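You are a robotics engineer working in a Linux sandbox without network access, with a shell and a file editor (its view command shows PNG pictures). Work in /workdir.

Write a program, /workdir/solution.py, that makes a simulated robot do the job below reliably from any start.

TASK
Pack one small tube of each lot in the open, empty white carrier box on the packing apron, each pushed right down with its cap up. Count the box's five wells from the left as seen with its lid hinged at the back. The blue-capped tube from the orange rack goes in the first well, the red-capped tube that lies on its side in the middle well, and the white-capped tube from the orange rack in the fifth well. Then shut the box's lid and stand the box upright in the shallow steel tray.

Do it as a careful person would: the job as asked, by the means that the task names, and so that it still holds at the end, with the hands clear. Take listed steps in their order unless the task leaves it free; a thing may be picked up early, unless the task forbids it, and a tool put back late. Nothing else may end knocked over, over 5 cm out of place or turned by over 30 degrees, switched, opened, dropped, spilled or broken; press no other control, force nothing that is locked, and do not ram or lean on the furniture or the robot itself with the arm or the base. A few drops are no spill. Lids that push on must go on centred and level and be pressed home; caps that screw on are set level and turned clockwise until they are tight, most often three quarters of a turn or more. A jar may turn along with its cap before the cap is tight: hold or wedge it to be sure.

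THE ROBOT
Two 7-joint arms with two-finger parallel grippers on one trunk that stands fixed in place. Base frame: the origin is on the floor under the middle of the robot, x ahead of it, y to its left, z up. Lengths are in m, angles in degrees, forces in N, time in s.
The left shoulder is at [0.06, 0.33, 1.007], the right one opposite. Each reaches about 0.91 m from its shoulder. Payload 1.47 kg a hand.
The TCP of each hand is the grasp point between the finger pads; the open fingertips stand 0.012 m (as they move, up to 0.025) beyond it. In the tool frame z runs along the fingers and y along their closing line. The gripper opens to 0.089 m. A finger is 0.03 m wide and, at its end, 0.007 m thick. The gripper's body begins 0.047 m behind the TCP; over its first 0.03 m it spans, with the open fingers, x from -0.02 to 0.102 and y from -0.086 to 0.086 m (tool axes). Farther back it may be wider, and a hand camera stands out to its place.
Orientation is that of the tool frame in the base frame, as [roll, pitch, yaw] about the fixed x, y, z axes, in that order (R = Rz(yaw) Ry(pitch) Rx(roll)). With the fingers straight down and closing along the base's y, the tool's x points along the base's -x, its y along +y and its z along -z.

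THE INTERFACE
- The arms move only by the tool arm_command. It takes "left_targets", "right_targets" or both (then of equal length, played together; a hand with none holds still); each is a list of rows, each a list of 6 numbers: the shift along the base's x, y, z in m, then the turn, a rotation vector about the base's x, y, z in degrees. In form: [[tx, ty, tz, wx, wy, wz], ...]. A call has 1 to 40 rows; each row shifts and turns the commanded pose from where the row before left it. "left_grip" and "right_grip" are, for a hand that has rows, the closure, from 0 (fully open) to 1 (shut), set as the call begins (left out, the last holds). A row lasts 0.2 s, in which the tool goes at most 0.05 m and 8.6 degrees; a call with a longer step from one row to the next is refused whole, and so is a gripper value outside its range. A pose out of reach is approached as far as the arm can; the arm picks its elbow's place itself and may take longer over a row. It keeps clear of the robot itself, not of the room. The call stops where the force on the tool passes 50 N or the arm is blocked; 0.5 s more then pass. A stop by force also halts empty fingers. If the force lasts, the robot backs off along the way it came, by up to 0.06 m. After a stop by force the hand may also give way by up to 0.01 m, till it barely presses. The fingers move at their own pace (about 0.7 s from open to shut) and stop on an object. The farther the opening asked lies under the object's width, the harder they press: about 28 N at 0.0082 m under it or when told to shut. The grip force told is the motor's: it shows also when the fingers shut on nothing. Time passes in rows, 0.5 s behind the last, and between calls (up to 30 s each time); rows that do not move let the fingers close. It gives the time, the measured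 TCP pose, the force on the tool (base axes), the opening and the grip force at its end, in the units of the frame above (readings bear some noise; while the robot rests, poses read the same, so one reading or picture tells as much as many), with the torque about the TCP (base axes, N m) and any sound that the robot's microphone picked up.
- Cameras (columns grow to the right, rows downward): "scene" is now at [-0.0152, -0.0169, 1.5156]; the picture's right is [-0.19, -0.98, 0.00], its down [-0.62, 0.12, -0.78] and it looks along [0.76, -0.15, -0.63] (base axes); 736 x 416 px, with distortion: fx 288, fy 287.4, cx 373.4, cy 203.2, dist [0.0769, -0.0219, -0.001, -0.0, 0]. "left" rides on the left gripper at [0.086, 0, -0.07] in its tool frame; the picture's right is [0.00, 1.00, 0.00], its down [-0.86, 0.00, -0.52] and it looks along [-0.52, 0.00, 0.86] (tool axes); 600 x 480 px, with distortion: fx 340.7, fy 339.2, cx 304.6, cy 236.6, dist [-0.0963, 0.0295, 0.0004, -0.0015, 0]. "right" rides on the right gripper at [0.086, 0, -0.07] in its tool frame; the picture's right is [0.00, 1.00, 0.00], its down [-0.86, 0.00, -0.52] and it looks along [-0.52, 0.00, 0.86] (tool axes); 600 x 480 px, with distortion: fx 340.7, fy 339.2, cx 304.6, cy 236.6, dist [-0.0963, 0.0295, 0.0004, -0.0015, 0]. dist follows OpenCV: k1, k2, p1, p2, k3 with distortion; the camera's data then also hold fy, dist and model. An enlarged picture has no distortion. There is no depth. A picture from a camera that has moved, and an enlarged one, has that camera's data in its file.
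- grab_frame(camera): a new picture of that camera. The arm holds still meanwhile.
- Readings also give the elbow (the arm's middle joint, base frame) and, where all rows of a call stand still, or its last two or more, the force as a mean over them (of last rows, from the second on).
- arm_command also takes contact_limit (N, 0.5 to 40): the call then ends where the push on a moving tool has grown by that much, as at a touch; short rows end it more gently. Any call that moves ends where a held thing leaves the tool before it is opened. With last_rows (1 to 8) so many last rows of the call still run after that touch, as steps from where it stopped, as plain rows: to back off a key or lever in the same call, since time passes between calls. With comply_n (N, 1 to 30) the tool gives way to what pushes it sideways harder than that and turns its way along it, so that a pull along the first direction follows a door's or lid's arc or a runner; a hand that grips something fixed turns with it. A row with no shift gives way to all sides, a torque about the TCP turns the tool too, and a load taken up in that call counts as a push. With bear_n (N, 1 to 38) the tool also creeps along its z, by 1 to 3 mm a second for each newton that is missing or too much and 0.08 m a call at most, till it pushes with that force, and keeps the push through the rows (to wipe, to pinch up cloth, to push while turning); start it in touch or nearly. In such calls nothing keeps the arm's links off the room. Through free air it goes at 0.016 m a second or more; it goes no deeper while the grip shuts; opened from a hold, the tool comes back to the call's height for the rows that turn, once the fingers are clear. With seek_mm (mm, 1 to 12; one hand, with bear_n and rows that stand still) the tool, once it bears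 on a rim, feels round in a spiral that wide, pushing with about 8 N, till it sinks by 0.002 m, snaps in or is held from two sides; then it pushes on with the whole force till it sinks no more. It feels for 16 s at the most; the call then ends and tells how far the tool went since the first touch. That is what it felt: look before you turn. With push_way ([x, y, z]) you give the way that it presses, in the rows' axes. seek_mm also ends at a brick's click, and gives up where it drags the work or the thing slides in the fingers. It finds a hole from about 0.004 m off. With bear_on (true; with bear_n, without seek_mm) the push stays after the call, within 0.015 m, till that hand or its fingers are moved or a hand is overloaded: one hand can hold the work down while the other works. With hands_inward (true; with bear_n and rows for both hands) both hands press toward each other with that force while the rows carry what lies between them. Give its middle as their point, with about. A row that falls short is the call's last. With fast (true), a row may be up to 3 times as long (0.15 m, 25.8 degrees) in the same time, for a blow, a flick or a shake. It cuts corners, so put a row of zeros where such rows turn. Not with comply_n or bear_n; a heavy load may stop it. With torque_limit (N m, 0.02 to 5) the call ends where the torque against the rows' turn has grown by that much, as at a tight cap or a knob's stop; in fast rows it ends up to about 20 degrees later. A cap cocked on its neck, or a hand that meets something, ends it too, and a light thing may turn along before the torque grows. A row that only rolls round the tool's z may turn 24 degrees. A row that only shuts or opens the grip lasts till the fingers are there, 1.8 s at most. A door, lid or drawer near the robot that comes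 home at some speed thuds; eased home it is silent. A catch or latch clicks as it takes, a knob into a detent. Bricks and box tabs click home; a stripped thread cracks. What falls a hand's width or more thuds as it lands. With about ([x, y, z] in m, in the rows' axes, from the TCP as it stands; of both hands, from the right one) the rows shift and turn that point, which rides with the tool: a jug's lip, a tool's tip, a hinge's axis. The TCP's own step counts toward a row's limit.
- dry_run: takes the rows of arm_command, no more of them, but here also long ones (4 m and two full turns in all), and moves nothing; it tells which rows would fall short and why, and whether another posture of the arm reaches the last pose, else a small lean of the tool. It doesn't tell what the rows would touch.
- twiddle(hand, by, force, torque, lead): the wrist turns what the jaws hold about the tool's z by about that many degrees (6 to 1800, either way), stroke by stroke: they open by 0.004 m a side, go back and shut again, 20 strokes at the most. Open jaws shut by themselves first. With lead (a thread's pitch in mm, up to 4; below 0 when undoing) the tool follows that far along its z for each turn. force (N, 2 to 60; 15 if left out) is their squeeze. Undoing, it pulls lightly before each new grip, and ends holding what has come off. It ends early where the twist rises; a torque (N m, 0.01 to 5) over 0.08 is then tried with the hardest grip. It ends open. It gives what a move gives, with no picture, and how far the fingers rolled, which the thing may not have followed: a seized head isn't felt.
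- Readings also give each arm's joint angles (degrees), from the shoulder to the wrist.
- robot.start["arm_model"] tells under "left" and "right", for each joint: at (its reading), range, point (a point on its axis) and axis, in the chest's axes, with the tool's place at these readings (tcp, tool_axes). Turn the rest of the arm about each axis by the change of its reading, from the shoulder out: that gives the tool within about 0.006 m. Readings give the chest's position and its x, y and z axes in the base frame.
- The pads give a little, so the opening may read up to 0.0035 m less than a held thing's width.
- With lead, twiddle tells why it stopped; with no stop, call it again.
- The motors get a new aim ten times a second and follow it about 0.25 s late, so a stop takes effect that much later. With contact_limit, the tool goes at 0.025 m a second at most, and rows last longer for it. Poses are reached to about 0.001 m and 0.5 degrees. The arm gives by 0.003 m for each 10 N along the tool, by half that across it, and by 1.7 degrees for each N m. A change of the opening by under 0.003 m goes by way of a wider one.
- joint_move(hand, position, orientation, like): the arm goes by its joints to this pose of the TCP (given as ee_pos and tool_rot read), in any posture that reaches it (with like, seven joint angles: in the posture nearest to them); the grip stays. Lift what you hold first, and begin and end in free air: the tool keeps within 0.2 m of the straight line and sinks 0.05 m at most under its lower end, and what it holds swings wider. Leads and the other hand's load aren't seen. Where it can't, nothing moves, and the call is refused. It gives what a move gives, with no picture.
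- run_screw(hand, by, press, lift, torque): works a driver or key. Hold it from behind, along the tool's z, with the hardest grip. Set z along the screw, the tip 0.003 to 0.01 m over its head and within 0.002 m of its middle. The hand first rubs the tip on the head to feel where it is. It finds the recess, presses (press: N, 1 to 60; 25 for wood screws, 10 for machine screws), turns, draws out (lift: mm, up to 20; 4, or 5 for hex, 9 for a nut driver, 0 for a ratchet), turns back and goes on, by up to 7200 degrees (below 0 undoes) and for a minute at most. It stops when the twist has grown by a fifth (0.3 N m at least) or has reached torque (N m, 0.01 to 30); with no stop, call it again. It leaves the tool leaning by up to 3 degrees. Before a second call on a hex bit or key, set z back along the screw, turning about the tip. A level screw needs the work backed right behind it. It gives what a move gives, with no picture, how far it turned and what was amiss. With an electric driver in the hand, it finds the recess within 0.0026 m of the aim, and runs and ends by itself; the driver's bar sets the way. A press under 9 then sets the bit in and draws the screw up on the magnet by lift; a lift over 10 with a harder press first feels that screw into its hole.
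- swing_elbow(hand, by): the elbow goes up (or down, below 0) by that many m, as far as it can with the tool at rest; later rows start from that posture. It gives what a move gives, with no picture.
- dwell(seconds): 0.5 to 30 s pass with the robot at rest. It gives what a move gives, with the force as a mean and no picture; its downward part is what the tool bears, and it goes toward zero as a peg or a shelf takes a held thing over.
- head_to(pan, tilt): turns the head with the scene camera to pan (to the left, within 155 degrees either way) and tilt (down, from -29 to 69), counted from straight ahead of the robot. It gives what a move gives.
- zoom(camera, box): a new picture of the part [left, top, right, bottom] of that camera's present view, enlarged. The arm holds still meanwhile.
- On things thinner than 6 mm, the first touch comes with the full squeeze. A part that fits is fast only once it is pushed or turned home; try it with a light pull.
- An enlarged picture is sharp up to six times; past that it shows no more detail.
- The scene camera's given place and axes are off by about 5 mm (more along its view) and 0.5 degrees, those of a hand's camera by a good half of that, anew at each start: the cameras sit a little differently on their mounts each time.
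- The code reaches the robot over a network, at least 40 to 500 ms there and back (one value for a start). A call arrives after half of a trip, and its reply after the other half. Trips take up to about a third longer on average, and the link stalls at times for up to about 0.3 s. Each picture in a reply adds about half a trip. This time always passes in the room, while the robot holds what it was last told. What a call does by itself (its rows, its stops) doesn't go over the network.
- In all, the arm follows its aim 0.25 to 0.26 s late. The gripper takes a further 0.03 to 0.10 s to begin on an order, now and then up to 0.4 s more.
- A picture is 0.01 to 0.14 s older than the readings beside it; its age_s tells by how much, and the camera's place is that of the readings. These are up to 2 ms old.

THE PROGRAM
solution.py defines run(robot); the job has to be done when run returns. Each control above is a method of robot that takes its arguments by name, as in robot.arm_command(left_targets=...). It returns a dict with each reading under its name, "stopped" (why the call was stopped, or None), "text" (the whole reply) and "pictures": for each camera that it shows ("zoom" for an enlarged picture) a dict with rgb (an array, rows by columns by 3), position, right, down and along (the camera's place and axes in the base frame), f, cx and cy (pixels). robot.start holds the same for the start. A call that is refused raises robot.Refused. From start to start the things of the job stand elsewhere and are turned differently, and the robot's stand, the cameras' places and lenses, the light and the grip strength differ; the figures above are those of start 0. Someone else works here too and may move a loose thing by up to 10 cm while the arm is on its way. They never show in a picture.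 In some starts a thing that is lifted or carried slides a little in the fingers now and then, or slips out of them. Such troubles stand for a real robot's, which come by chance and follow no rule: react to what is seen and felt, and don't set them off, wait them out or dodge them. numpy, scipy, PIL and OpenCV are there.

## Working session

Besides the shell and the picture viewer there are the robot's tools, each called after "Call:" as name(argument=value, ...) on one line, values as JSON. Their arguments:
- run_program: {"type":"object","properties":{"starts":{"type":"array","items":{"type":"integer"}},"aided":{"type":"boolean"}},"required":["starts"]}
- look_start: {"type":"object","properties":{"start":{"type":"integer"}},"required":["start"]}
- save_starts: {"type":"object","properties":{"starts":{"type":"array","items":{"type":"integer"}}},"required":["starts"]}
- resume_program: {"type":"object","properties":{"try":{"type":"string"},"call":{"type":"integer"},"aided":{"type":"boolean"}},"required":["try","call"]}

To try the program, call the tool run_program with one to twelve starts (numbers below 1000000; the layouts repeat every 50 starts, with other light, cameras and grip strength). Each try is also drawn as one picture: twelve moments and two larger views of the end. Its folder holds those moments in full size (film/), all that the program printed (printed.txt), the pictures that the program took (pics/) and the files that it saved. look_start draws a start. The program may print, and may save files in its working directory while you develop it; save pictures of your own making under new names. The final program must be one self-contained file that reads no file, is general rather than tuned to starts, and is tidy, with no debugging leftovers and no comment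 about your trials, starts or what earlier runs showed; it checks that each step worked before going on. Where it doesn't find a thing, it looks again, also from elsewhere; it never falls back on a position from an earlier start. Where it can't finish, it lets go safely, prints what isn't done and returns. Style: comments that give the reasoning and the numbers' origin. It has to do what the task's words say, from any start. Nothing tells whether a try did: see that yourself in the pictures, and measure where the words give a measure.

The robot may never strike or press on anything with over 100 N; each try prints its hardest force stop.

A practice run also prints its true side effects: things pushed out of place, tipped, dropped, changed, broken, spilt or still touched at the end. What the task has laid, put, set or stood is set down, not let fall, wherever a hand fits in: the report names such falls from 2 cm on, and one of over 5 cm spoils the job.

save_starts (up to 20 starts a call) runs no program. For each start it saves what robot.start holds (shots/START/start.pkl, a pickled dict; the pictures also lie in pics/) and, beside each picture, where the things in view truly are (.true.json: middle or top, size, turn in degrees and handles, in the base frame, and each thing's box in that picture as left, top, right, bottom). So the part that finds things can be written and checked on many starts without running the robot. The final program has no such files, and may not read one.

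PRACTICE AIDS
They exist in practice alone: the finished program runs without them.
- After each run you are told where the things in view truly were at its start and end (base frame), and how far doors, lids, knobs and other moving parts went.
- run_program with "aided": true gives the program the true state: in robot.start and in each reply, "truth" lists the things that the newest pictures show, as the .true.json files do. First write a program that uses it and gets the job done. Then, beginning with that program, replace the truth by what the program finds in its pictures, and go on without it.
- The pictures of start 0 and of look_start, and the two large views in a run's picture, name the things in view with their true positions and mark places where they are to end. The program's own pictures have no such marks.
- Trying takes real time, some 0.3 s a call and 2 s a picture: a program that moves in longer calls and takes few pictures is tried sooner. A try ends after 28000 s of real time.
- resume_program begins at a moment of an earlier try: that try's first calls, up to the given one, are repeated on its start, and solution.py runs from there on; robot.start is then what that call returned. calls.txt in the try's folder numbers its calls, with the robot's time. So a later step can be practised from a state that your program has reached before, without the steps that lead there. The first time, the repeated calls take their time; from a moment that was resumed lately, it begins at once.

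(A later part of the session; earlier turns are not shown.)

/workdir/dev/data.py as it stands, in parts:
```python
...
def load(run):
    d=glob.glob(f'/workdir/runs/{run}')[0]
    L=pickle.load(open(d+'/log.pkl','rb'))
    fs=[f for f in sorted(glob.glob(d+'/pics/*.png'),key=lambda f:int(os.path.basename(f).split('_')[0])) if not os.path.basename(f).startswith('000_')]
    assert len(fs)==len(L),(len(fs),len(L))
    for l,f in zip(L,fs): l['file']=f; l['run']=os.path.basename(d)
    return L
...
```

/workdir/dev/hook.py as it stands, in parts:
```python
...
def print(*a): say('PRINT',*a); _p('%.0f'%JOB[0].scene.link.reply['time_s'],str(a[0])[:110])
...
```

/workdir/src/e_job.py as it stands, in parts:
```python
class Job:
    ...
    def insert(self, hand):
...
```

```bash
cd /workdir && cat src/b_picture.py src/c_things.py
```

```text
TINTS = {"red": (1, -0.5, -0.5), "blue": (-0.5, -0.5, 1), "white": (0, 0, 1), "orange": (0.3, 0.7, -1)}


def through_lens(lens, p):
    x, y = (np.clip(p[..., k] / np.maximum(p[..., 2], 1e-3), -1.6, 1.6) for k in (0, 1))
    if np.any(lens.get("dist", 0)):
        k1, k2, p1, p2, k3 = lens["dist"]
        r = x * x + y * y
        radial = 1 + r * (k1 + r * (k2 + r * k3))
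        x, y = x * radial + 2 * p1 * x * y + p2 * (r + 2 * x * x), y * radial + p1 * (r + 2 * y * y) + 2 * p2 * x * y
    return x * lens["f"] + lens["cx"] + 1j * (y * lens.get("fy", lens["f"]) + lens["cy"])


class Picture:
    def __init__(self, data, hand, hands):
        self.lens, self.hand = data, hand
        self.colours = np.log(np.asarray(data["rgb"], np.float32) + 12)
        self.light = np.log(np.mean(data["rgb"], -1, dtype=np.float32) + 12)
        self.given_at = data["position"] - np.median(hand.offsets, axis=0)
        self.given_axes = Rotation.from_matrix(np.column_stack([data["right"], data["down"], data["along"]])).as_matrix()
        self.clear = np.ones(self.light.shape, np.float32)
        for other in hands:
            for part in hand_parts(other.opening):
                self.hide(other.place(part), 0.002)

    def tinted(self, tint):
        other = copy.copy(self)
        other.light = self.colours @ np.float32(TINTS[tint])
        return other

    def frame(self, mount=None):
        mount = self.hand.mount if mount is None else mount
        return self.given_at + self.given_axes @ mount[:3], self.given_axes @ cv2.Rodrigues(mount[3:])[0]

    @property
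    def eye(self):
        return self.frame()[0]

    def scale(self, points):
        return self.lens["f"] / ((points - self.given_at) @ self.given_axes[:, 2])

    def project(self, points, mount=None):
        at, axes = self.frame(mount)
        return through_lens(self.lens, (points - at) @ axes)

    def shows(self, points):
        return sample(self.clear, self.project(points)[:, None])[:, 0] > 0.99

    def colour(self, points):
        return np.median(sample(self.colours, self.project(points)[None])[0], axis=0) - self.hand.steel

    def hide(self, points, margin):
        scale = self.scale(points)
        if (scale > 0).all() and scale.max() < self.lens["f"] / 0.025:
            pixels = self.project(points)
            hull = cv2.convexHull(np.column_stack([pixels.real, pixels.imag]).astype(np.int32))
            cv2.fillConvexPoly(self.clear, hull, 0)
            cv2.polylines(self.clear, [hull], True, 0, int(2 * margin * scale.mean()) + 1)

    def normals(self, points, tangents):
        pixels = self.project(points)
        along = self.project(points + 0.001 * tangents) - pixels
        return pixels, 1j * along / (np.abs(along) + 1e-9)


def sample(image, pixels):
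    rows = pixels.reshape(-1, pixels.shape[-1]).astype(np.complex64)
    parts = [cv2.remap(image, np.ascontiguousarray(part.real), np.ascontiguousarray(part.imag), cv2.INTER_LINEAR)
             for part in np.array_split(rows, len(rows) // 30000 + 1)]
    return np.concatenate(parts).reshape(pixels.shape + image.shape[2:])


def blurred(image, sigma):
    return cv2.GaussianBlur(image, (0, 0), float(sigma))


def steps(image, sigma):
    down, right = np.gradient(blurred(image, sigma))
    return (right + 1j * down).astype(np.complex64) * np.float32(2.5 * sigma)


def planes(field):
    return np.dstack([field.real, field.imag]).astype(np.float32)


def line(a, b, count, sign=0):
    a, b = np.array(a, float), np.array(b, float)
    points = a + (np.arange(count)[:, None] + 0.5) / count * (b - a)
    return np.column_stack([points, np.tile(np.r_[unit(b - a), sign], (count, 1))])


def rectangle(length, width, height, corner=0.0, sign=0):
    a, b = length / 2, width / 2
    half = np.vstack([line((corner - a, -b, height), (a - corner, -b, height), 16, sign),
                      line((a, corner - b, height), (a, b - corner, height), 12, sign)])
    return np.vstack([half, half * [-1, -1, 1, -1, -1, 1, 1]])


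def arc(centre, outward, radius, eye):
    sight = centre - eye
    side = unit(np.cross(outward, sight) + 1e-9)
    bulge = np.cross(outward, side) * np.copysign(1, outward @ sight)
    angles = (np.arange(14)[:, None] + 0.5) / 14 * np.pi
    return np.column_stack([centre + radius * (np.sin(angles) * bulge + np.cos(angles) * side),
                            np.cos(angles) * bulge - np.sin(angles) * side, np.ones(14)])


def flanks(a, b, radius, eye):
    side = radius * unit(np.cross(b - a, a - eye) + 1e-9)
    return np.vstack([line(a + side, b + side, 8, 1), line(b - side, a - side, 8, 1)])


def cylinder(a, b, radius, eye):
    return np.vstack([arc(a, unit(a - b), radius, eye), arc(b, unit(b - a), radius, eye), flanks(a, b, radius, eye)])


def placed(edges, poses):
    poses = np.asarray(poses, float)[..., None, :]
    turn = np.exp(1j * np.radians(poses[..., 3]))
    point, tangent = ((edges[:, k] + 1j * edges[:, k + 1]) * turn for k in (0, 3))
    flat = np.zeros(point.shape)
    return (np.stack([point.real, point.imag, edges[:, 2] + flat], -1) + poses[..., :3],
            np.stack([tangent.real, tangent.imag, edges[:, 5] + flat], -1))


def agreement(picture, edges, poses, play, faint=0.08):
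    scale = np.median(picture.scale(poses[:, :3] + edges[0, 2] * UP))
    spread, fine = max(0.8, 0.7 * play * scale), max(0.8, 0.0004 * scale)
    wide, sharp = steps(picture.light, spread), steps(picture.light, fine)
    signed = planes(wide / np.hypot(np.abs(wide), 2 * faint) * picture.clear)
    unsigned = blurred(planes(sharp ** 2 / (np.abs(sharp) ** 2 + faint ** 2) * picture.clear), spread)
    fields = np.dstack([signed, np.tanh(unsigned * np.hypot(1, 0.7 * spread / fine))]).astype(np.float32)
    scores = []
    for part in np.array_split(poses, len(poses) // 4000 + 1):
        pixels, normals = picture.normals(*placed(edges, part))
        found = sample(fields, pixels).view(np.complex64)
        scores.append(np.where(edges[:, 6] == 0, (found[..., 1] * normals.conj() ** 2).real,
                               (found[..., 0] * normals.conj()).real * edges[:, 6]).mean(-1))
    return np.concatenate(scores)


def search(sights, places, yaw, span, play, finest=0.0006):
    turn = np.degrees(1.5 / max(np.linalg.norm(edges[:, :2], axis=1).max() for _, edges in sights))
    yaws = yaw + lattice((-span, span), step=turn * play)
    poses = np.column_stack([np.repeat(places, len(yaws), 0), np.tile(yaws, (len(places), 1))])
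    scores = np.mean([agreement(picture, edges[::2], poses, play) for picture, edges in sights], axis=0)
    while play > finest:
        play /= 2
        nearby = lattice((-1, 1), (-1, 1), (0, 0), (-1, 1) if span else (0, 0), step=1) * [play, play, 0, 0.7 * turn * play]
        poses = (poses[np.argsort(scores)[-150:], None] + nearby).reshape(-1, 4)
        scores = np.mean([agreement(picture, edges, poses, play) for picture, edges in sights], axis=0)
    return poses[np.argsort(-scores)], -np.sort(-scores)


def matches(picture, edges, pose, reach, faint=0.05):
    points, tangents = placed(edges, pose)
    pixels, normals = picture.normals(points, tangents)
    scale = picture.scale(points)
    field = planes(steps(picture.light, max(0.8, 0.00025 * np.median(scale))))
    ticks = np.linspace(-1, 1, 41)
    ladder = pixels[:, None] + (normals * np.maximum(reach * scale, 1.5))[:, None] * ticks
    across = np.mean([sample(field, ladder + (1j * normals * scale * side)[:, None]).view(np.complex64)[..., 0]
                      for side in (-0.0006, 0, 0.0006)], axis=0) * normals.conj()[:, None]
    rise = np.where(edges[:, 6:] == 0, np.abs(across.real), edges[:, 6:] * across.real)
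    before, here, after = rise[:, :-2], rise[:, 1:-1], rise[:, 2:]
    peaks = (here > before) & (here >= after) & (here > faint) & (here > 1.5 * np.abs(across.imag[:, 1:-1]))
    best = np.arange(len(edges)), (peaks * here * (1.2 - ticks[1:-1] ** 2)).argmax(1)
    between = 0.5 * (before[best] - after[best]) / np.minimum(before[best] - 2 * here[best] + after[best], -1e-9)
    found = ladder[:, 1:-1][best] + (ladder[:, 1] - ladder[:, 0]) * np.clip(between, -1, 1)
    seen = peaks[best] & (sample(picture.clear, found[None])[0] > 0.99)
    return picture, edges[seen], found[seen], (normals * scale)[seen]


def robust(misses, slack, soft):
    def residuals(change):
        errors = misses(change * slack) / soft
        return np.r_[np.sign(errors) * np.sqrt(np.log1p(errors ** 2)), change]

    return least_squares(residuals, np.zeros(len(slack)), max_nfev=40).x * slack


def fit(sights, guess, slack=(0.005, 0.005, 0, 5), reaches=(0.0015, 0.0007)):
    pose = guess = np.array(guess, float)
    for reach in reaches:
        pairs = [matches(picture, edges, pose, reach) for picture, edges in sights]

        def misses(change):
            return np.concatenate([((picture.project(placed(edges, guess + change)[0]) - found) / normals).real
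                                   for picture, edges, found, normals in pairs])

        pose = guess + robust(misses, np.array(slack), max(0.0002, 0.2 * reach))
    shown = np.concatenate([picture.shows(placed(edges, pose)[0]) for picture, edges in sights])
    return pose, np.sum(np.abs(misses(pose - guess)) < 0.6 * reach) / max(shown.sum(), 0.7 * len(shown))


class Thing:
    SPAN, PLAY, SURE = 90, 0.004, 0.6

    def __init__(self, foot, yaw, name):
        self.foot, self.yaw, self.name = np.array(foot, float), float(wrap(yaw)), name
        self.axes = turned(yaw)

    def at(self, foot, yaw):
        return type(self)(foot, yaw, self.name)

    def place(self, points):
        return self.foot + np.asarray(points) @ self.axes.T

    def local(self, points):
        return (points - self.foot) @ self.axes

    @property
    def crown(self):
        return self.foot + UP * self.SIZE[2]

    def blocks(self):
        return [Block(self.foot, self.yaw, self.SIZE)]

    def shape(self):
        return np.vstack([block.shape() for block in self.blocks()])

    def sights(self, picture):
        return [(picture, self.EDGES)]

    def looks_right(self, picture):
        return True

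    def hunt(self, pictures, reach, span, depth=0.0):
        places = self.foot + lattice((-reach, reach), (-reach, reach), (-depth, depth), step=1.5 * self.PLAY)
        sights = [sight for picture in pictures for sight in self.sights(picture)]
        poses, scores = search(sights, places, self.yaw, min(span, self.SPAN), self.PLAY)
        return self.at(poses[0, :3], poses[0, 3]), scores[0]

    def refined(self, pictures, depth=0.0):
        sights = [sight for picture in pictures for sight in self.sights(picture)]
        pose, share = fit(sights, np.r_[self.foot, self.yaw], (0.005, 0.005, depth, 5 * (self.SPAN > 0)))
        return self.at(pose[:3], pose[3]), share


class Rack(Thing):
    SIZE, VIEW = (0.136, 0.058, 0.022), 0.22
    HOLES = lattice((-0.052, 0.052), (-0.013, 0.013), (0.003, 0.003), step=0.0261)

    def sights(self, picture):
        return [(picture.tinted("orange"), rectangle(*self.SIZE, sign=-1))]


class Tray(Thing):
    SIZE, VIEW, PLAY = (0.130, 0.090, 0.016), 0.24, 0.005
    EDGES = rectangle(0.127, 0.087, 0.015, corner=0.012)
    FLOOR = 0.004

    def contains(self, points):
        return (np.abs(self.local(points)[..., :2]) < [0.056, 0.036]).all(-1)


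class ShutBox(Thing):
    SIZE, VIEW = (0.080, 0.022, 0.052), 0.15
    EDGES = rectangle(*SIZE)


class Box(Thing):
    SIZE, VIEW, SPAN = (0.080, 0.022, 0.051), 0.15, 180
    RIM = np.vstack([line((-0.0395, -0.0105, 0.051), (0.0395, -0.0105, 0.051), 20, 1),
                     line((-0.0395, 0.0105, 0.051), (-0.0395, -0.0105, 0.051), 10, 1),
                     line((0.0395, -0.0105, 0.051), (0.0395, 0.0105, 0.051), 10, 1)])
    FLAP = line((0.034, 0.0135, 0.0739), (-0.034, 0.0135, 0.0739), 12, 1)
    EDGES = np.vstack([RIM, FLAP, line((0.04, 0.0218, 0.07), (-0.04, 0.0218, 0.07), 8),
                       line((0.04, 0.0106, 0.051), (0.04, 0.0218, 0.07), 4),
                       line((-0.04, 0.0106, 0.051), (-0.04, 0.0218, 0.07), 4)])

    def well(self, colour, height):
        return self.place([0.015 * (WELLS[colour] - 3), 0, height])

    def blocks(self):
        return super().blocks() + [Block(self.place([0, 0.017, 0]), self.yaw, (0.080, 0.012, 0.075))]

    def looks_right(self, picture):
        return picture.colour(self.place(self.FLAP[:, :3] + [0, 0.004, -0.002])).mean() > -0.6


class Tube(Thing):
    PLAY = 0.002

    @property
    def ends(self):
        return self.place([self.TOP, self.BOTTOM])

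    def along(self, distance):
        return self.TOP + distance * unit(self.BOTTOM - self.TOP)

    def sights(self, picture):
        return [(picture.tinted(self.name), cylinder(self.TOP, self.along(0.0083), 0.0063, self.local(picture.eye)))]

    def looks_right(self, picture):
        middle = self.place(self.along(0.0045))
        colour = picture.colour(middle + lattice((-0.003, 0.003), (-0.003, 0.003), (0, 0), step=0.002))
        red, blue = colour @ TINTS["red"], colour @ TINTS["blue"]
        return self.name == ("red" if red > 0.45 else "blue" if blue > 0.135 else "white" if blue > -0.1 else None)


class StandingTube(Tube):
    SIZE, VIEW, SPAN = (0.013, 0.013, 0.047), 0.07, 0
    TOP, BOTTOM = np.array([0, 0, 0.047]), np.zeros(3)


class LyingTube(Tube):
    SIZE, VIEW, SPAN = (0.047, 0.013, 0.013), 0.10, 180
    TOP, BOTTOM = np.array([-0.0235, 0, 0.0066]), np.array([0.0235, 0, 0.0051])

    def sights(self, picture):
        eye, across = self.local(picture.eye), np.array([0, 0.004, 0])
        a, b = self.along(0.0324) + UP * 0.0045, self.along(0.0343) + UP * 0.0045
        return super().sights(picture) + [
            (picture, flanks(self.along(0.011), self.BOTTOM, 0.005, eye)),
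            (picture.tinted("blue"), np.vstack([line(a - across, a + across, 6, 1), line(b + across, b - across, 6, 1)]))]
```

```bash
cd /workdir && cat src/d_eyes.py dev/hook.py dev/lab.py dev/data.py dev/build.sh; ls runs/014_start0; tail -5 runs/014_start0/calls.txt | cut -c1-300
```

```text
class Scene:
    def __init__(self, link, hands):
        self.link, self.hands = link, hands
        self.table, self.edge = 0.82, None
        self.things = {}

    def blocks(self, *but):
        return [block for name, thing in self.things.items() if name not in but for block in thing.blocks()]

    def note(self, thing):
        if thing:
            self.things[thing.name] = thing
        return thing

    def look(self, hand, at=None, width=None):
        if not self.link.at_rest:
            self.link.call("dwell", seconds=0.5)
        if at is None:
            data = self.link.call("grab_frame", camera=hand.name)["pictures"][hand.name]
        else:
            ahead = (at - hand.place(CAMERA)) @ hand.axes @ CAMERA_AXES
            middle, whole = through_lens(hand.lens, ahead), np.array(hand.lens["rgb"].shape[1::-1])
            size = whole * np.clip(width / ahead[2] * hand.lens["f"] / whole[0], 1 / 6, 1)
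            corner = np.clip([middle.real, middle.imag] - size / 2, 0, whole - size)
            data = self.link.call("zoom", camera=hand.name, box=np.r_[corner, corner + size].astype(int).tolist())["pictures"]["zoom"]
        hand.offsets.append(data["position"] - hand.place(CAMERA))
        picture = Picture(data, hand, self.hands)
        if hand.steel is None:
            hand.steel = np.median(picture.colours[picture.clear > 0], axis=0)
        return picture

    def recognise(self, hands, thing, reach, span):
        pictures = [self.look(hand, thing.crown, thing.VIEW) for hand in hands]
        depth = 0.0 if hands[0].calibrated else 0.006
        found, share = thing.hunt(pictures, reach, span, depth)[0].refined(pictures, depth)
        if share > thing.SURE and found.looks_right(pictures[0]):
            return found.at(np.r_[found.foot[:2], thing.foot[2]], found.yaw)

    def confirm(self, name, *hands, reach=0.009):
        found = self.note(self.recognise(hands, self.things[name], reach, 10))
        if found is None:
            raise Trouble(f"the {name} is not seen where it should be")
        return found

    def find_edge(self, pictures):
        places = lattice((0.3, 0.65), (0, 0), (self.table, self.table), step=0.004)
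        edge = line((0, -0.35, 0), (0, 0.25, 0), 80, 1)
        poses, scores = search([(picture, edge) for picture in pictures], places, 0, 0, 0.004, finest=0.004)
        return poses[0, 0] if scores[0] > 0.1 else None

    def find(self, kind, name, places, pictures):
        hints = []
        for picture in pictures:
            crowns = places + UP * kind.SIZE[2]
            busy = blurred(np.abs(steps(picture.light, 1)), 0.35 * kind.SIZE[1] * np.median(picture.scale(crowns)))
            worth = places[picture.shows(crowns) & (sample(busy, picture.project(crowns)[:, None])[:, 0] > 0.035)]
            if not len(worth):
                continue
            template = kind(worth.mean(0), 0, name)
            poses, scores = search(template.sights(picture), worth, 0, kind.SPAN, kind.PLAY, finest=kind.PLAY)
            for _ in range(4):
                if len(poses) and scores[0] > 0.25:
                    hints.append((scores[0], picture.hand, template.at(poses[0, :3], poses[0, 3])))
                    apart = np.linalg.norm(poses[:, :2] - poses[0, :2], axis=1) > 0.02
                    poses, scores = poses[apart], scores[apart]
        for _, hand, hint in sorted(hints, key=lambda hint: -hint[0])[:5]:
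            found = self.recognise([hand], hint, 0.012, 180)
            if found:
                return found

    def apron(self, depth, step):
        return lattice((self.edge + 0.01, self.edge + depth), (-0.52, 0.34), (self.table, self.table), step=step)

    def find_tube(self, name, depth, pictures):
        rack, found = self.things["rack"], None
        if name != "red":
            holes = rack.place(rack.HOLES[:, None] + lattice((-0.006, 0.006), (-0.006, 0.006), (0, 0), step=0.003))
            nearest = min(self.hands, key=lambda hand: np.linalg.norm(hand.tcp - rack.foot))
            found = self.find(StandingTube, name, holes.reshape(-1, 3), [self.look(nearest, rack.crown, rack.VIEW)])
        places = self.apron(depth, 0.003)
        places = places[clearance(places[:, None], self.blocks("tray")) > 0.004]
        return found or self.find(LyingTube, name, places, pictures) or self.find(StandingTube, name, places, pictures)

    def survey(self, boxes, tubes):
        self.things = {}
        for x, y, depth in ((0.53, -0.06, 0.255), (0.45, -0.11, 0.3), (0.60, -0.01, 0.36)):
            for hand in self.hands:
                hand.release(OPEN)
                hand.swing_to(Pose([x, y + 0.19 * hand.side, self.table + 0.28], 0, 40))
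            pictures = [self.look(hand) for hand in self.hands]
            self.edge = self.edge or self.find_edge(pictures)
            for name, kind in [("rack", Rack), ("tray", Tray)] + [("box", kind) for kind in boxes]:
                if self.edge and name not in self.things:
                    self.note(self.find(kind, name, self.apron(0.43 if kind is Rack else depth, 1.5 * kind.PLAY), pictures))
            for name in tubes:
                if "rack" in self.things and name not in self.things:
                    self.note(self.find_tube(name, depth, pictures))
            missing = [name for name in ["rack", "tray", "box", *tubes] if name not in self.things]
            if not missing:
                return
        raise Trouble("not found: " + ", ".join(missing))

    def study_box(self, hand):
        box, pictures = self.things["box"], []
        for turn, lean, distance in ((0, 32, 0.22), (-75, 45, 0.18), (-38, 12, 0.18), (38, 12, 0.18), (75, 45, 0.18)):
            view = viewpoint(box.crown, hand.radial(box.foot) + turn, lean, distance)
            if hand.reaches(view):
                hand.go(view, width=OPEN)
                pictures.append(self.look(hand, box.crown, box.VIEW))
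        if len(pictures) < 3:
            raise Trouble("the box stands too far away to be looked at from all sides")
        readings = [[box.at(box.foot, box.yaw + flip).hunt([picture], 0.012, 10, 0.006) for picture in pictures] for flip in (0, 180)]
        seen = [found for found, _ in max(readings, key=lambda reading: sum(score for _, score in reading))]
        corners = Box.RIM[[0, 19, 20, 39]]
        for _ in range(2):
            pixels = [picture.project(one.refined([picture], 0.01)[0].place(corners[:, :3])) for picture, one in zip(pictures, seen)]
            guess = np.r_[seen[0].foot[:2], self.table, seen[0].yaw]

            def misses(change):
                points = placed(corners, guess + change[:4])[0]
                errors = np.concatenate([(picture.project(points, change[4:]) - at) / picture.scale(points) for picture, at in zip(pictures, pixels)])
                return np.r_[errors.real, errors.imag]

            change = robust(misses, np.array([0.01, 0.01, 0.0003 if any(h.calibrated for h in self.hands) else 0.01, 5, 0.003, 0.003, 0.005, 0.006, 0.006, 0.006]), 0.0002)
            pose, hand.mount = guess + change[:4], change[4:]
            seen = [box.at(pose[:3], pose[3])] * len(pictures)
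        box, share = seen[0].refined(pictures)
        if share < box.SURE:
            hand.mount = np.zeros(6)
            raise Trouble("the views of the box do not agree")
        if not any(h.calibrated for h in self.hands):
            self.things = {name: thing.at(thing.foot + UP * (box.foot[2] - self.table), thing.yaw) for name, thing in self.things.items()}
            self.table = box.foot[2]
        self.things["box"], hand.calibrated = box.at(np.r_[box.foot[:2], self.table], box.yaw), True


# ---- development hooks ----
import pickle, sys as _sys, time as _time
_f=open('say.txt','w'); _p=print; LOG=[]; TR={}; JOB=[]
def say(*a): _p('%6.1f'%JOB[0].scene.link.reply['time_s'],*a,file=_f,flush=True)
def print(*a): say('PRINT',*a); _p('%.0f'%JOB[0].scene.link.reply['time_s'],str(a[0])[:110])
np.set_printoptions(precision=2,suppress=True,linewidth=200)
TN={'blue':'small tube','red':'red-capped old-lot tube','white':'racked small tube','box':'carrier box','tray':'steel tray','rack':'tube rack'}
def _wrap(cls,name,after=None,before=None):
    f=getattr(cls,name)
    def g(self,*a,**k):
        if before: before(self,*a,**k)
        r=f(self,*a,**k)
        if after: after(self,r,*a,**k)
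        return r
    setattr(cls,name,g)
_wrap(Job,'__init__',lambda s,r,*a:JOB.append(s))
def _call(s,rep,control,**k):
    for t in rep.get('truth') or []:
        c=t.get('centre',t.get('top'))
        if t['name'] in('carrier box','box lid') and c[0]>0.88 or t['name']=='tube rack' and c[2]<0.8: continue
        TR[t['name']]=t
    if control in('zoom','grab_frame'):
        d=rep['pictures']['zoom' if control=='zoom' else k['camera']]
        fr=_sys._getframe(); names=[]
        while fr: names.append(fr.f_code.co_name); fr=fr.f_back
        names=[n for n in names if n not in('g','_call','call','look','<listcomp>','<genexpr>')]; names=names[:names.index('run')]
        j=JOB[0]
        LOG.append(dict(tag='/'.join(names[::-1][1:]),hand=k['camera'],rep={a:b for a,b in s.reply.items() if a not in('pictures','text','truth','arm_model')},cam={a:b for a,b in d.items() if a!='rgb'},T=dict(TR),mount={h.name:h.mount for h in j.hands},table=j.scene.table,
                        things={n:(type(t).__name__,t.foot,t.yaw) for n,t in j.scene.things.items()}))
        pickle.dump(LOG,open('log.pkl','wb'))
    if rep.get('stopped') and 'as was asked' not in rep['stopped']: say('STOP',rep['stopped'][:120])
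_wrap(Link,'call',_call)
def _err(t):
    T=TR.get(TN[t.name])
    return '' if not T else f"err {1000*(t.foot[:2]-T['centre'][:2])} {wrap(t.yaw-T['yaw']):.1f} tilt {T['tilt']} z {T['centre'][2]}"
def _refined(s,r,pictures,*a):
    say(f"   #{len(LOG)-1} {LOG[-1]['tag']} {type(s).__name__} {s.name} {np.round(r[0].foot,3).tolist()} {r[0].yaw:.0f} share {r[1]:.2f} looks {r[0].looks_right(pictures[0])} n{len(pictures)}",_err(r[0]))
_wrap(Thing,'refined',_refined)
_wrap(Scene,'find_edge',lambda s,r,*a:say('edge',r))
_wrap(Scene,'study_box',lambda s,r,h:say('studied',h.name,'table %.4f'%s.table,1000*h.mount[:3],np.degrees(h.mount[3:]),_err(s.things['box'])))
_wrap(Job,'sight_bottom',lambda s,r,h,b:say('bottom',1000*r,'change',1000*(r-b)))
for _n in('move_box','pick','insert','press','shut_lid','stand_in_tray','clear_up','set_down'):
    _wrap(Job,_n,None,lambda s,*a,_n=_n,**k:say(_n.upper(),*[getattr(x,'name',x) for x in a if not isinstance(x,Pose)]))
def _send(s,r,rows,width=None,touch=None):
    if touch is not None and r: say('   touch',s.name,_sys._getframe(3).f_code.co_name,'z %.4f'%s.tcp[2],s.reading('contact_force'))
_wrap(Hand,'send',_send)
import sys,time; sys.path.insert(0,'/workdir/dev')
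from data import *
import os
for _f in sorted(glob.glob('/workdir/src/[a-c]_*.py')): exec(compile(open(_f).read(),_f,'exec'))
np.set_printoptions(precision=2,suppress=True,linewidth=200)
class FL:
    reply=None
MOUNTS=pickle.load(open('/workdir/p/mounts.pkl','rb')) if os.path.exists('/workdir/p/mounts.pkl') else {}
_B={}
def bias(r,n):
    if (r,n) not in _B:
        d=[]
        for l in load(r):
            if l['hand']==n:
                k=FL(); k.reply=dict(l['rep'],pictures=dict(left=0,right=0)); d.append(l['cam']['position']-Hand(k,n).place(CAMERA))
        _B[r,n]=np.median(d,0)
    return _B[r,n]
_S={}
def steel(r,n):
    if (r,n) not in _S: _S[r,n]=np.log(np.median(data([l for l in load(r) if l['hand']==n][0])['rgb'][100:300,100:500].reshape(-1,3),0)+12)
    return _S[r,n]
def hands(l,cal=True):
    k=FL(); k.reply=dict(l['rep'],pictures=dict(left=0,right=0)); H={n:Hand(k,n) for n in('left','right')}
    for n in H: H[n].offsets=[bias(l['run'],n)]; H[n].steel=steel(l['run'],n)
    if cal:
        for n in H: H[n].mount=MOUNTS.get((l['run'],n),np.zeros(6)).copy()
    return H
def pic(l,cal=True):
    H=hands(l,cal); return Picture(data(l),H[l['hand']],H.values())
def tpose(l,name):
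    t=l['T'][name]; return np.r_[t['centre'][:2],0.82,t['yaw']]
NAMES={'blue':'small tube','red':'red-capped old-lot tube','white':'racked small tube'}
def show(p,*sets,mask=True):
    im=np.ascontiguousarray(p.lens['rgb']).copy()
    if mask: im[p.clear==0]=(im[p.clear==0]*0.7+[0,0,70]).astype(np.uint8)
    for pts,col in zip(sets,[(0,255,0),(255,0,255),(0,255,255),(255,255,0)]):
        for z in (p.project(pts) if pts.dtype.kind!='c' else pts).ravel():
            if abs(z)<5000: cv2.circle(im,(int(z.real*16),int(z.imag*16)),20,col,-1,cv2.LINE_AA,4)
    return im
def pick(pat,tag):
    import re
    return [l for r in runs(pat) for l in load(r) if re.fullmatch(tag,l['tag'])]
def world(edges,pose):
    P,T=placed(edges,pose); return np.column_stack([P,T,edges[:,6]])
import pickle,glob,cv2,numpy as np,os,sys
sys.path.insert(0,'/workdir')
def load(run):
    d=glob.glob(f'/workdir/runs/{run}')[0]
    L=pickle.load(open(d+'/log.pkl','rb'))
    fs=[f for f in sorted(glob.glob(d+'/pics/*.png'),key=lambda f:int(os.path.basename(f).split('_')[0])) if not os.path.basename(f).startswith('000_')]
    assert len(fs)==len(L),(len(fs),len(L))
    for l,f in zip(L,fs): l['file']=f; l['run']=os.path.basename(d)
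    return L
def data(l):
    return dict(l['cam'],rgb=cv2.imread(l['file'])[...,::-1])
def runs(pat): return sorted(os.path.basename(d) for d in glob.glob('/workdir/runs/'+pat) if os.path.exists(d+'/log.pkl'))
def sheet(ims,cols,out='/tmp/m.png',width=1800):
    H=max(i.shape[0] for i in ims); W=max(i.shape[1] for i in ims); rows=(len(ims)+cols-1)//cols
    M=np.zeros((rows*H,cols*W,3),np.uint8)
    for k,i in enumerate(ims):
        r,c=divmod(k,cols); M[r*H:r*H+i.shape[0],c*W:c*W+i.shape[1]]=i if i.ndim==3 else i[...,None]
    s=min(1,width/M.shape[1])
    if s<1: M=cv2.resize(M,None,fx=s,fy=s,interpolation=cv2.INTER_AREA)
    cv2.imwrite(out,M[...,::-1])
def label(im,t):
    im=np.ascontiguousarray(im).copy(); cv2.putText(im,t,(4,20),0,0.65,(0,255,0),2); return im
if __name__=='__main__':
    import re
    ims=[label(data(l)['rgb'],l['run'][:3]+'/'+l['run'][9:]+' '+l['tag']+' '+os.path.basename(l['file'])[:3]) for r in runs(sys.argv[1]) for l in load(r) if re.fullmatch(sys.argv[2],l['tag'])]
    a=int(sys.argv[4]) if len(sys.argv)>4 else 0; n=int(sys.argv[5]) if len(sys.argv)>5 else 16
    print(len(ims)); sheet(ims[a:a+n],int(sys.argv[3]))
#!/bin/bash
cd /workdir; cat src/[a-e]_*.py "$@" > solution.py; python3 -m py_compile solution.py && wc -l solution.py
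calls.txt
film
film.png
log.pkl
pics
printed.txt
say.txt
solution.py
353 555.2 s zoom
354 559.5 s arm_command
355 560.4 s joint_move
356 561.3 s arm_command
357 564.6 s joint_move
```

```bash
cd /workdir && python3 - <<'E'
import sys; sys.path.insert(0,'dev')
from data import *
for r in ('014_start0','014_start5'):
    L=load(r)
    for i,l in enumerate(L):
        if 46<=i<=58:
            p=l['rep']; print(r,i,l['tag'],l['hand'],p['time_s'],p['right_ee_pos'],p['right_tool_rot'],p['right_joint angles'] if 'right_joint angles' in p else [k for k in p if 'joint' in k])
E
sed -n 225,245p runs/014_start0/calls.txt; cat runs/014_start0/printed.txt | head -20; cat dev/kin.py; grep -v "study_box Box" runs/014_start5/say.txt | cut -c1-170
```

```text
014_start0 46 press/recognise left 309.0 [0.5003, -0.3798, 1.0502] [-179.9, -35.0, 0.0] [-7.2, -30.3, -0.4, 145.6, 8.5, 30.2, -13.6]
014_start0 47 shut_lid/confirm/recognise left 333.4 [0.5003, -0.3801, 1.0502] [-179.9, -35.0, 0.0] [-7.2, -30.3, -0.4, 145.6, 8.4, 30.2, -13.6]
014_start0 48 stand_in_tray/confirm/recognise right 374.2 [0.6674, -0.3463, 0.9835] [-180.0, -34.9, -1.5] [39.6, 9.0, -41.4, 120.8, 15.9, 17.9, -11.7]
014_start0 49 stand_in_tray/check_shut right 379.6 [0.5096, 0.0439, 0.914] [-179.9, -62.0, 0.3] [105.4, 25.6, -60.9, 124.1, -87.9, 24.7, 133.5]
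014_start0 50 stand_in_tray/check_shut right 384.6 [0.5797, 0.0124, 0.9494] [-179.9, -30.6, 84.1] [22.2, 63.1, 1.1, 25.6, -153.7, -77.2, 115.8]
014_start0 51 survey left 400.0 [0.5302, -0.2501, 1.1] [-179.9, -39.8, -0.3] [14.9, -26.7, -3.0, 137.1, -17.3, 31.4, 23.7]
014_start0 52 survey right 400.0 [0.5302, -0.2501, 1.1] [-179.9, -39.8, -0.3] [14.9, -26.7, -3.0, 137.1, -17.3, 31.4, 23.7]
014_start0 53 survey/find/recognise left 400.0 [0.5302, -0.2501, 1.1] [-179.9, -39.8, -0.3] [14.9, -26.7, -3.0, 137.1, -17.3, 31.4, 23.7]
014_start0 54 survey/find/recognise right 400.0 [0.5302, -0.2501, 1.1] [-179.9, -39.8, -0.3] [14.9, -26.7, -3.0, 137.1, -17.3, 31.4, 23.7]
014_start0 55 survey/find/recognise right 400.0 [0.5302, -0.2501, 1.1] [-179.9, -39.8, -0.3] [14.9, -26.7, -3.0, 137.1, -17.3, 31.4, 23.7]
014_start0 56 stand_in_tray/confirm/recognise right 414.9 [0.668, -0.3463, 0.9811] [-179.5, -34.7, -1.8] [-6.6, 7.1, 5.1, 121.1, -0.4, 17.2, 0.2]
014_start0 57 stand_in_tray/check_shut right 418.8 [0.674, -0.3498, 0.9219] [179.6, -62.1, 22.3] [-74.0, 55.2, 80.1, 131.6, 26.3, -23.6, -81.1]
014_start0 58 survey left 434.6 [0.5302, -0.2501, 1.1001] [180.0, -39.8, 0.1] [15.0, -26.7, -3.2, 137.2, -17.1, 31.3, 23.2]
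014_start5 46 shut_lid/confirm/recognise left 329.8 [0.5004, -0.3799, 1.0495] [180.0, -35.0, 0.0] [-7.0, -30.2, -0.6, 145.7, 8.2, 30.1, -13.4]
014_start5 47 stand_in_tray/confirm/recognise right 368.5 [0.5174, -0.1067, 0.9813] [-180.0, -34.6, 26.0] [22.3, -11.1, 3.9, 141.5, 2.2, 14.9, -1.7]
014_start5 48 stand_in_tray/check_shut right 373.5 [0.4903, 0.0541, 0.9166] [179.8, -61.9, 0.4] [-1.3, 24.1, 61.3, 126.1, -105.4, 63.7, 127.9]
014_start5 49 stand_in_tray/check_shut right 378.4 [0.5631, 0.0222, 0.9487] [179.8, -28.3, 90.0] [-33.1, 59.0, 84.6, 99.5, -44.8, 55.8, -33.3]
014_start5 50 stand_in_tray/confirm/recognise right 382.0 [0.561, 0.0499, 0.9128] [-179.7, -15.1, 89.8] [-17.6, 55.6, 75.0, 89.4, -46.9, 64.8, -29.1]
014_start5 51 stand_in_tray/confirm/recognise right 403.9 [0.5636, -0.1231, 0.9724] [179.9, -30.0, 97.7] [-55.1, 61.4, 93.6, 104.7, -37.6, 66.9, -53.9]
014_start5 52 stand_in_tray/confirm/recognise right 403.9 [0.5636, -0.1231, 0.9724] [179.9, -30.0, 97.7] [-55.1, 61.4, 93.6, 104.7, -37.6, 66.9, -53.9]
225 355.2 s arm_command
226 356.9 s arm_command
227 358.5 s arm_command
228 359.8 s arm_command
229 361.3 s arm_command
230 362.4 s arm_command
231 363.9 s arm_command
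232 365.4 s arm_command
233 366.7 s arm_command
234 369.8 s joint_move
235 373.0 s arm_command
236 374.2 s dwell
237 374.4 s zoom
238 378.4 s arm_command
239 379.6 s dwell
240 379.8 s zoom
241 383.4 s arm_command
242 384.6 s dwell
243 384.8 s zoom
244 386.6 s arm_command
245 387.5 s joint_move
387 the right hand did not get where it was sent
423 the right hand did not get where it was sent
457 the right hand did not get where it was sent
492 the right hand did not get where it was sent
526 the right hand did not get where it was sent
560 the right hand did not get where it was sent
565 Not done
import numpy as np, pickle
from scipy.spatial.transform import Rotation as Rot
from scipy.optimize import least_squares
class Kin:
    def __init__(s, m, chest=(0,0,1.007)):
        s.q0=np.radians(m['at']); s.lim=np.radians(m['range'])
        s.P=np.array(m['point'])+chest; s.A=np.array(m['axis']); s.A/=np.linalg.norm(s.A,axis=1)[:,None]
        s.tcp=np.array(m['tcp'])+chest; s.Rt=Rot.from_matrix(np.array(m['tool_axes']).T).as_matrix()
    def fk(s,q,full=False):
        R=np.eye(3); t=np.zeros(3); pts=[]; axs=[]
        Ri=Rot.from_rotvec(s.A*(q-s.q0)[:,None]).as_matrix()
        for i in range(7):
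            pts.append(R@s.P[i]+t); axs.append(R@s.A[i])
            t=t+R@(s.P[i]-Ri[i]@s.P[i]); R=R@Ri[i]
        if full: return R@s.tcp+t,R@s.Rt,np.array(pts),np.array(axs)
        return R@s.tcp+t,R@s.Rt
    def ik(s,p,R,q,it=80):
        q=q.copy()
        for _ in range(it):
            pp,RR,pts,axs=s.fk(q,True)
            e=np.r_[p-pp,0.3*Rot.from_matrix(R@RR.T).as_rotvec()]
            if np.linalg.norm(e)<2e-4: return q,True
            J=np.vstack([np.cross(axs,pp-pts).T,0.3*axs.T])
            dq=J.T@np.linalg.solve(J@J.T+1e-4*np.eye(6),e)
            dq*=min(1,0.3/np.abs(dq).max())
            q=np.clip(q+dq,s.lim[:,0],s.lim[:,1])
        return q,False
if __name__=='__main__':
    d=pickle.load(open('shots/0/start.pkl','rb'))
    np.set_printoptions(precision=4,suppress=True)
    for h in('left','right'):
        k=Kin(d['arm_model'][h])
        p,R,pts,axs=k.fk(np.zeros(7),True); print(h,p,R,pts,axs,sep='\n')
        print(np.linalg.norm(np.diff(pts,axis=0),axis=1))
    k=Kin(d['arm_model']['left']); print(k.fk(np.radians([166.6, -53.8, -118.0, 54.6, -45.4, 91.9, -147.3])))
    for q4 in range(0,60,5):
        p,R,pts,axs=k.fk(np.radians([0,0,0,q4,0,0,0]),True); print(q4,np.linalg.norm(pts[4]-pts[0]))
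  11.7 edge 0.4630681818181818
  11.7    #2 survey/find/recognise Rack rack [0.771, -0.209, 0.819] -90 share 0.80 looks True n1 err [1.   0.88] -0.1 tilt 0 z 0.831
  11.7    #3 survey/find/recognise Tray tray [0.56, -0.086, 0.815] -82 share 0.81 looks True n1 err [1.1  4.26] 179.8 tilt 0 z 0.828
  11.7    #4 survey/find/recognise Box box [0.686, 0.079, 0.823] 42 share 0.91 looks True n1 err [ 2.24 -1.22] -0.2 tilt 0 z 0.845
  11.7    #6 survey/find_tube/find/recognise StandingTube blue [0.758, -0.235, 0.824] 0 share 1.00 looks True n1 err [0.97 0.56] 90.0 tilt 0 z 0.846
  11.7    #7 survey/find_tube/find/recognise LyingTube red [0.656, -0.05, 0.819] -97 share 0.93 looks True n1 err [ 2.55 -2.64] -96.8 tilt 88 z 0.826
  11.7    #9 survey/find_tube/find/recognise StandingTube white [0.758, -0.158, 0.824] 0 share 1.00 looks True n1 err [0.72 0.21] 90.0 tilt 0 z 0.846
  43.8 studied left table 0.8199 [-1.4   2.51  2.64] [ 0.06  0.02 -0.03] err [ 0.1  -0.28] -0.1 tilt 0 z 0.845
  43.8 MOVE_BOX left box
  52.8    #15 stage/move_box/confirm/recognise Box box [0.684, 0.08, 0.82] 42 share 0.91 looks True n1 err [-0.11  0.06] -0.1 tilt 0 z 0.845
  66.7 SET_DOWN left 0.089
  68.6    touch left set_down z 0.8672 [-0.4, -0.4, 0.5]
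  72.2    #16 stage/move_box/confirm/recognise Box box [0.562, 0.055, 0.82] -90 share 0.97 looks True n1 err [ 0.36 -0.22] 0.0 tilt 0 z 0.845
  99.5 studied right table 0.8199 [-0.25  1.01 -0.85] [-0.11  0.17 -0.04] err [-0.21 -0.22] -0.1 tilt 0 z 0.845
 110.9 PICK blue
 114.4    #22 pick/confirm/recognise StandingTube blue [0.756, -0.236, 0.823] 0 share 0.93 looks True n1 err [-0.52  0.05] 90.0 tilt 0 z 0.846
 117.4    #23 pick/confirm/recognise StandingTube blue [0.757, -0.236, 0.823] 0 share 0.95 looks True n1 err [-0.08  0.  ] 90.0 tilt 0 z 0.846
 122.9 INSERT right
 139.1    #25 insert/confirm/recognise Box box [0.562, 0.055, 0.82] -90 share 0.94 looks True n2 err [-0.07 -0.41] -0.1 tilt 0 z 0.845
 143.8 bottom [-15.71  -0.19  57.8 ] change [0.37 0.06 0.11]
 160.8 PRESS left blue
 164.1    #28 press/confirm/recognise Box box [0.562, 0.055, 0.82] -90 share 0.97 looks True n1 err [-0.16 -0.48] 0.1 tilt 0 z 0.845
 164.1    #29 press/recognise StandingTube blue [0.561, 0.084, 0.822] 0 share 0.95 looks True n1 err [ 0.25 -0.54] 89.0 tilt 0 z 0.845
 175.0    touch left press z 0.8975 [-0.7, -0.1, 0.6]
 181.4 PICK red
 186.3    #30 pick/confirm/recognise LyingTube red [0.653, -0.047, 0.82] -96 share 0.96 looks True n1 err [-0.29  0.26] -96.3 tilt 88 z 0.826
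 190.1    #31 pick/confirm/recognise LyingTube red [0.652, -0.047, 0.82] -96 share 0.90 looks True n1 err [-0.57  0.43] -96.1 tilt 88 z 0.826
 197.0    touch left pick z 0.8453 [-0.4, 0.1, 1.2]
 199.2 INSERT left
 214.0    #33 insert/confirm/recognise Box box [0.562, 0.055, 0.82] -90 share 0.75 looks True n2 err [-0.14 -0.4 ] -0.0 tilt 0 z 0.845
 217.7 bottom [ 6.65  0.73 57.1 ] change [ 0.05 -0.83  0.48]
 235.1 PRESS right red
 238.4    #36 press/confirm/recognise Box box [0.562, 0.055, 0.82] -90 share 0.99 looks True n1 err [0.34 0.06] -0.2 tilt 0 z 0.845
 238.4    #37 press/recognise StandingTube red [0.562, 0.055, 0.822] 0 share 0.89 looks True n1 err [0.38 0.15] 16.0 tilt 0 z 0.845
 249.7    touch right press z 0.8973 [0.6, -0.5, 0.6]
 257.1 PICK white
 261.1    #38 pick/confirm/recognise StandingTube white [0.757, -0.158, 0.823] 0 share 0.95 looks True n1 err [-0.28 -0.35] 90.0 tilt 0 z 0.846
 264.7    #39 pick/confirm/recognise StandingTube white [0.757, -0.158, 0.823] 0 share 1.00 looks True n1 err [ 0.22 -0.34] 90.0 tilt 0 z 0.846
 272.6 INSERT right
 286.2    #41 insert/confirm/recognise Box box [0.562, 0.055, 0.82] -90 share 0.96 looks True n2 err [0.08 0.37] -0.1 tilt 0 z 0.845
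 290.6 bottom [-16.44  -0.43  56.27] change [-0.06 -0.16 -0.11]
 307.1 PRESS left white
 310.3    #44 press/confirm/recognise Box box [0.562, 0.055, 0.82] -90 share 0.96 looks True n1 err [0.43 0.47] 0.1 tilt 0 z 0.845
 310.3    #45 press/recognise StandingTube white [0.563, 0.026, 0.822] 0 share 0.95 looks True n1 err [-0.49  0.33] 103.0 tilt 0 z 0.845
 318.8    touch left press z 0.8974 [-0.4, 0.7, 0.9]
 325.5 SHUT_LID
 329.8    #46 shut_lid/confirm/recognise Box box [0.563, 0.055, 0.82] -90 share 0.94 looks True n1 err [0.72 0.12] 0.1 tilt 0 z 0.845
 353.4    touch right shut_lid z 0.8991 [0.8, 0.4, 1.5]
 364.8 STAND_IN_TRAY
 368.5    #47 stand_in_tray/confirm/recognise Tray tray [0.558, -0.09, 0.82] -82 share 0.91 looks True n1 err [-0.87  0.43] 179.7 tilt 0 z 0.828
 378.4    #49 stand_in_tray/check_shut ShutBox box [0.562, 0.055, 0.82] -90 share 0.83 looks True n2 err [0.33 0.38] 0.0 tilt 0 z 0.845
 382.0    #50 stand_in_tray/confirm/recognise ShutBox box [0.562, 0.055, 0.82] -90 share 0.93 looks True n1 err [0.29 0.3 ] -0.1 tilt 0 z 0.845
 394.5 SET_DOWN right 0.04
 398.4    touch right set_down z 0.8757 [0.7, -0.8, -0.6]
 403.9    #51 stand_in_tray/confirm/recognise Tray tray [0.558, -0.09, 0.82] -82 share 0.96 looks True n1 err [-1.    0.38] 179.9 tilt 0 z 0.828
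 403.9    #52 stand_in_tray/confirm/recognise ShutBox box [0.558, -0.089, 0.824] -82 share 1.00 looks True n1 err [0.13 0.25] -0.2 tilt 0 z 0.849
```

```bash
cd /workdir && python3 dev/data.py '014*' '.*(check_shut|stand_in_tray/confirm).*' 4 0 12; grep -il "click" runs/*/say.txt runs/*/printed.txt 2>/dev/null | head; grep -ih "click\|sound" runs/*/say.txt runs/*/printed.txt 2>/dev/null | cut -c1-160 | sort | uniq -c | sort -rn | head; python3 - <<'E'
import pickle
d=pickle.load(open('/workdir/shots/0/start.pkl','rb'))
for h in('left','right'): print(d['arm_model'][h]['range'])
print([k for k in d])
E
```

```text
19
[[-175.0, 175.0], [-116.0, 118.0], [-175.0, 175.0], [-3.0, 181.0], [-175.0, 175.0], [-95.0, 178.0], [-175.0, 175.0]]
[[-175.0, 175.0], [-116.0, 118.0], [-175.0, 175.0], [-3.0, 181.0], [-175.0, 175.0], [-95.0, 178.0], [-175.0, 175.0]]
['stopped', 'text', 'time_s', 'left_ee_pos', 'left_tool_rot', 'left_contact_force', 'left_torque', 'left_opening', 'left_grip_force', 'left_joint angles', 'left_elbow', 'right_ee_pos', 'right_tool_rot', 'right_contact_force', 'right_torque', 'right_opening', 'right_grip_force', 'right_joint angles', 'right_elbow', 'chest position', 'chest axes', 'head pan, tilt', 'pictures', 'arm_model']
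```

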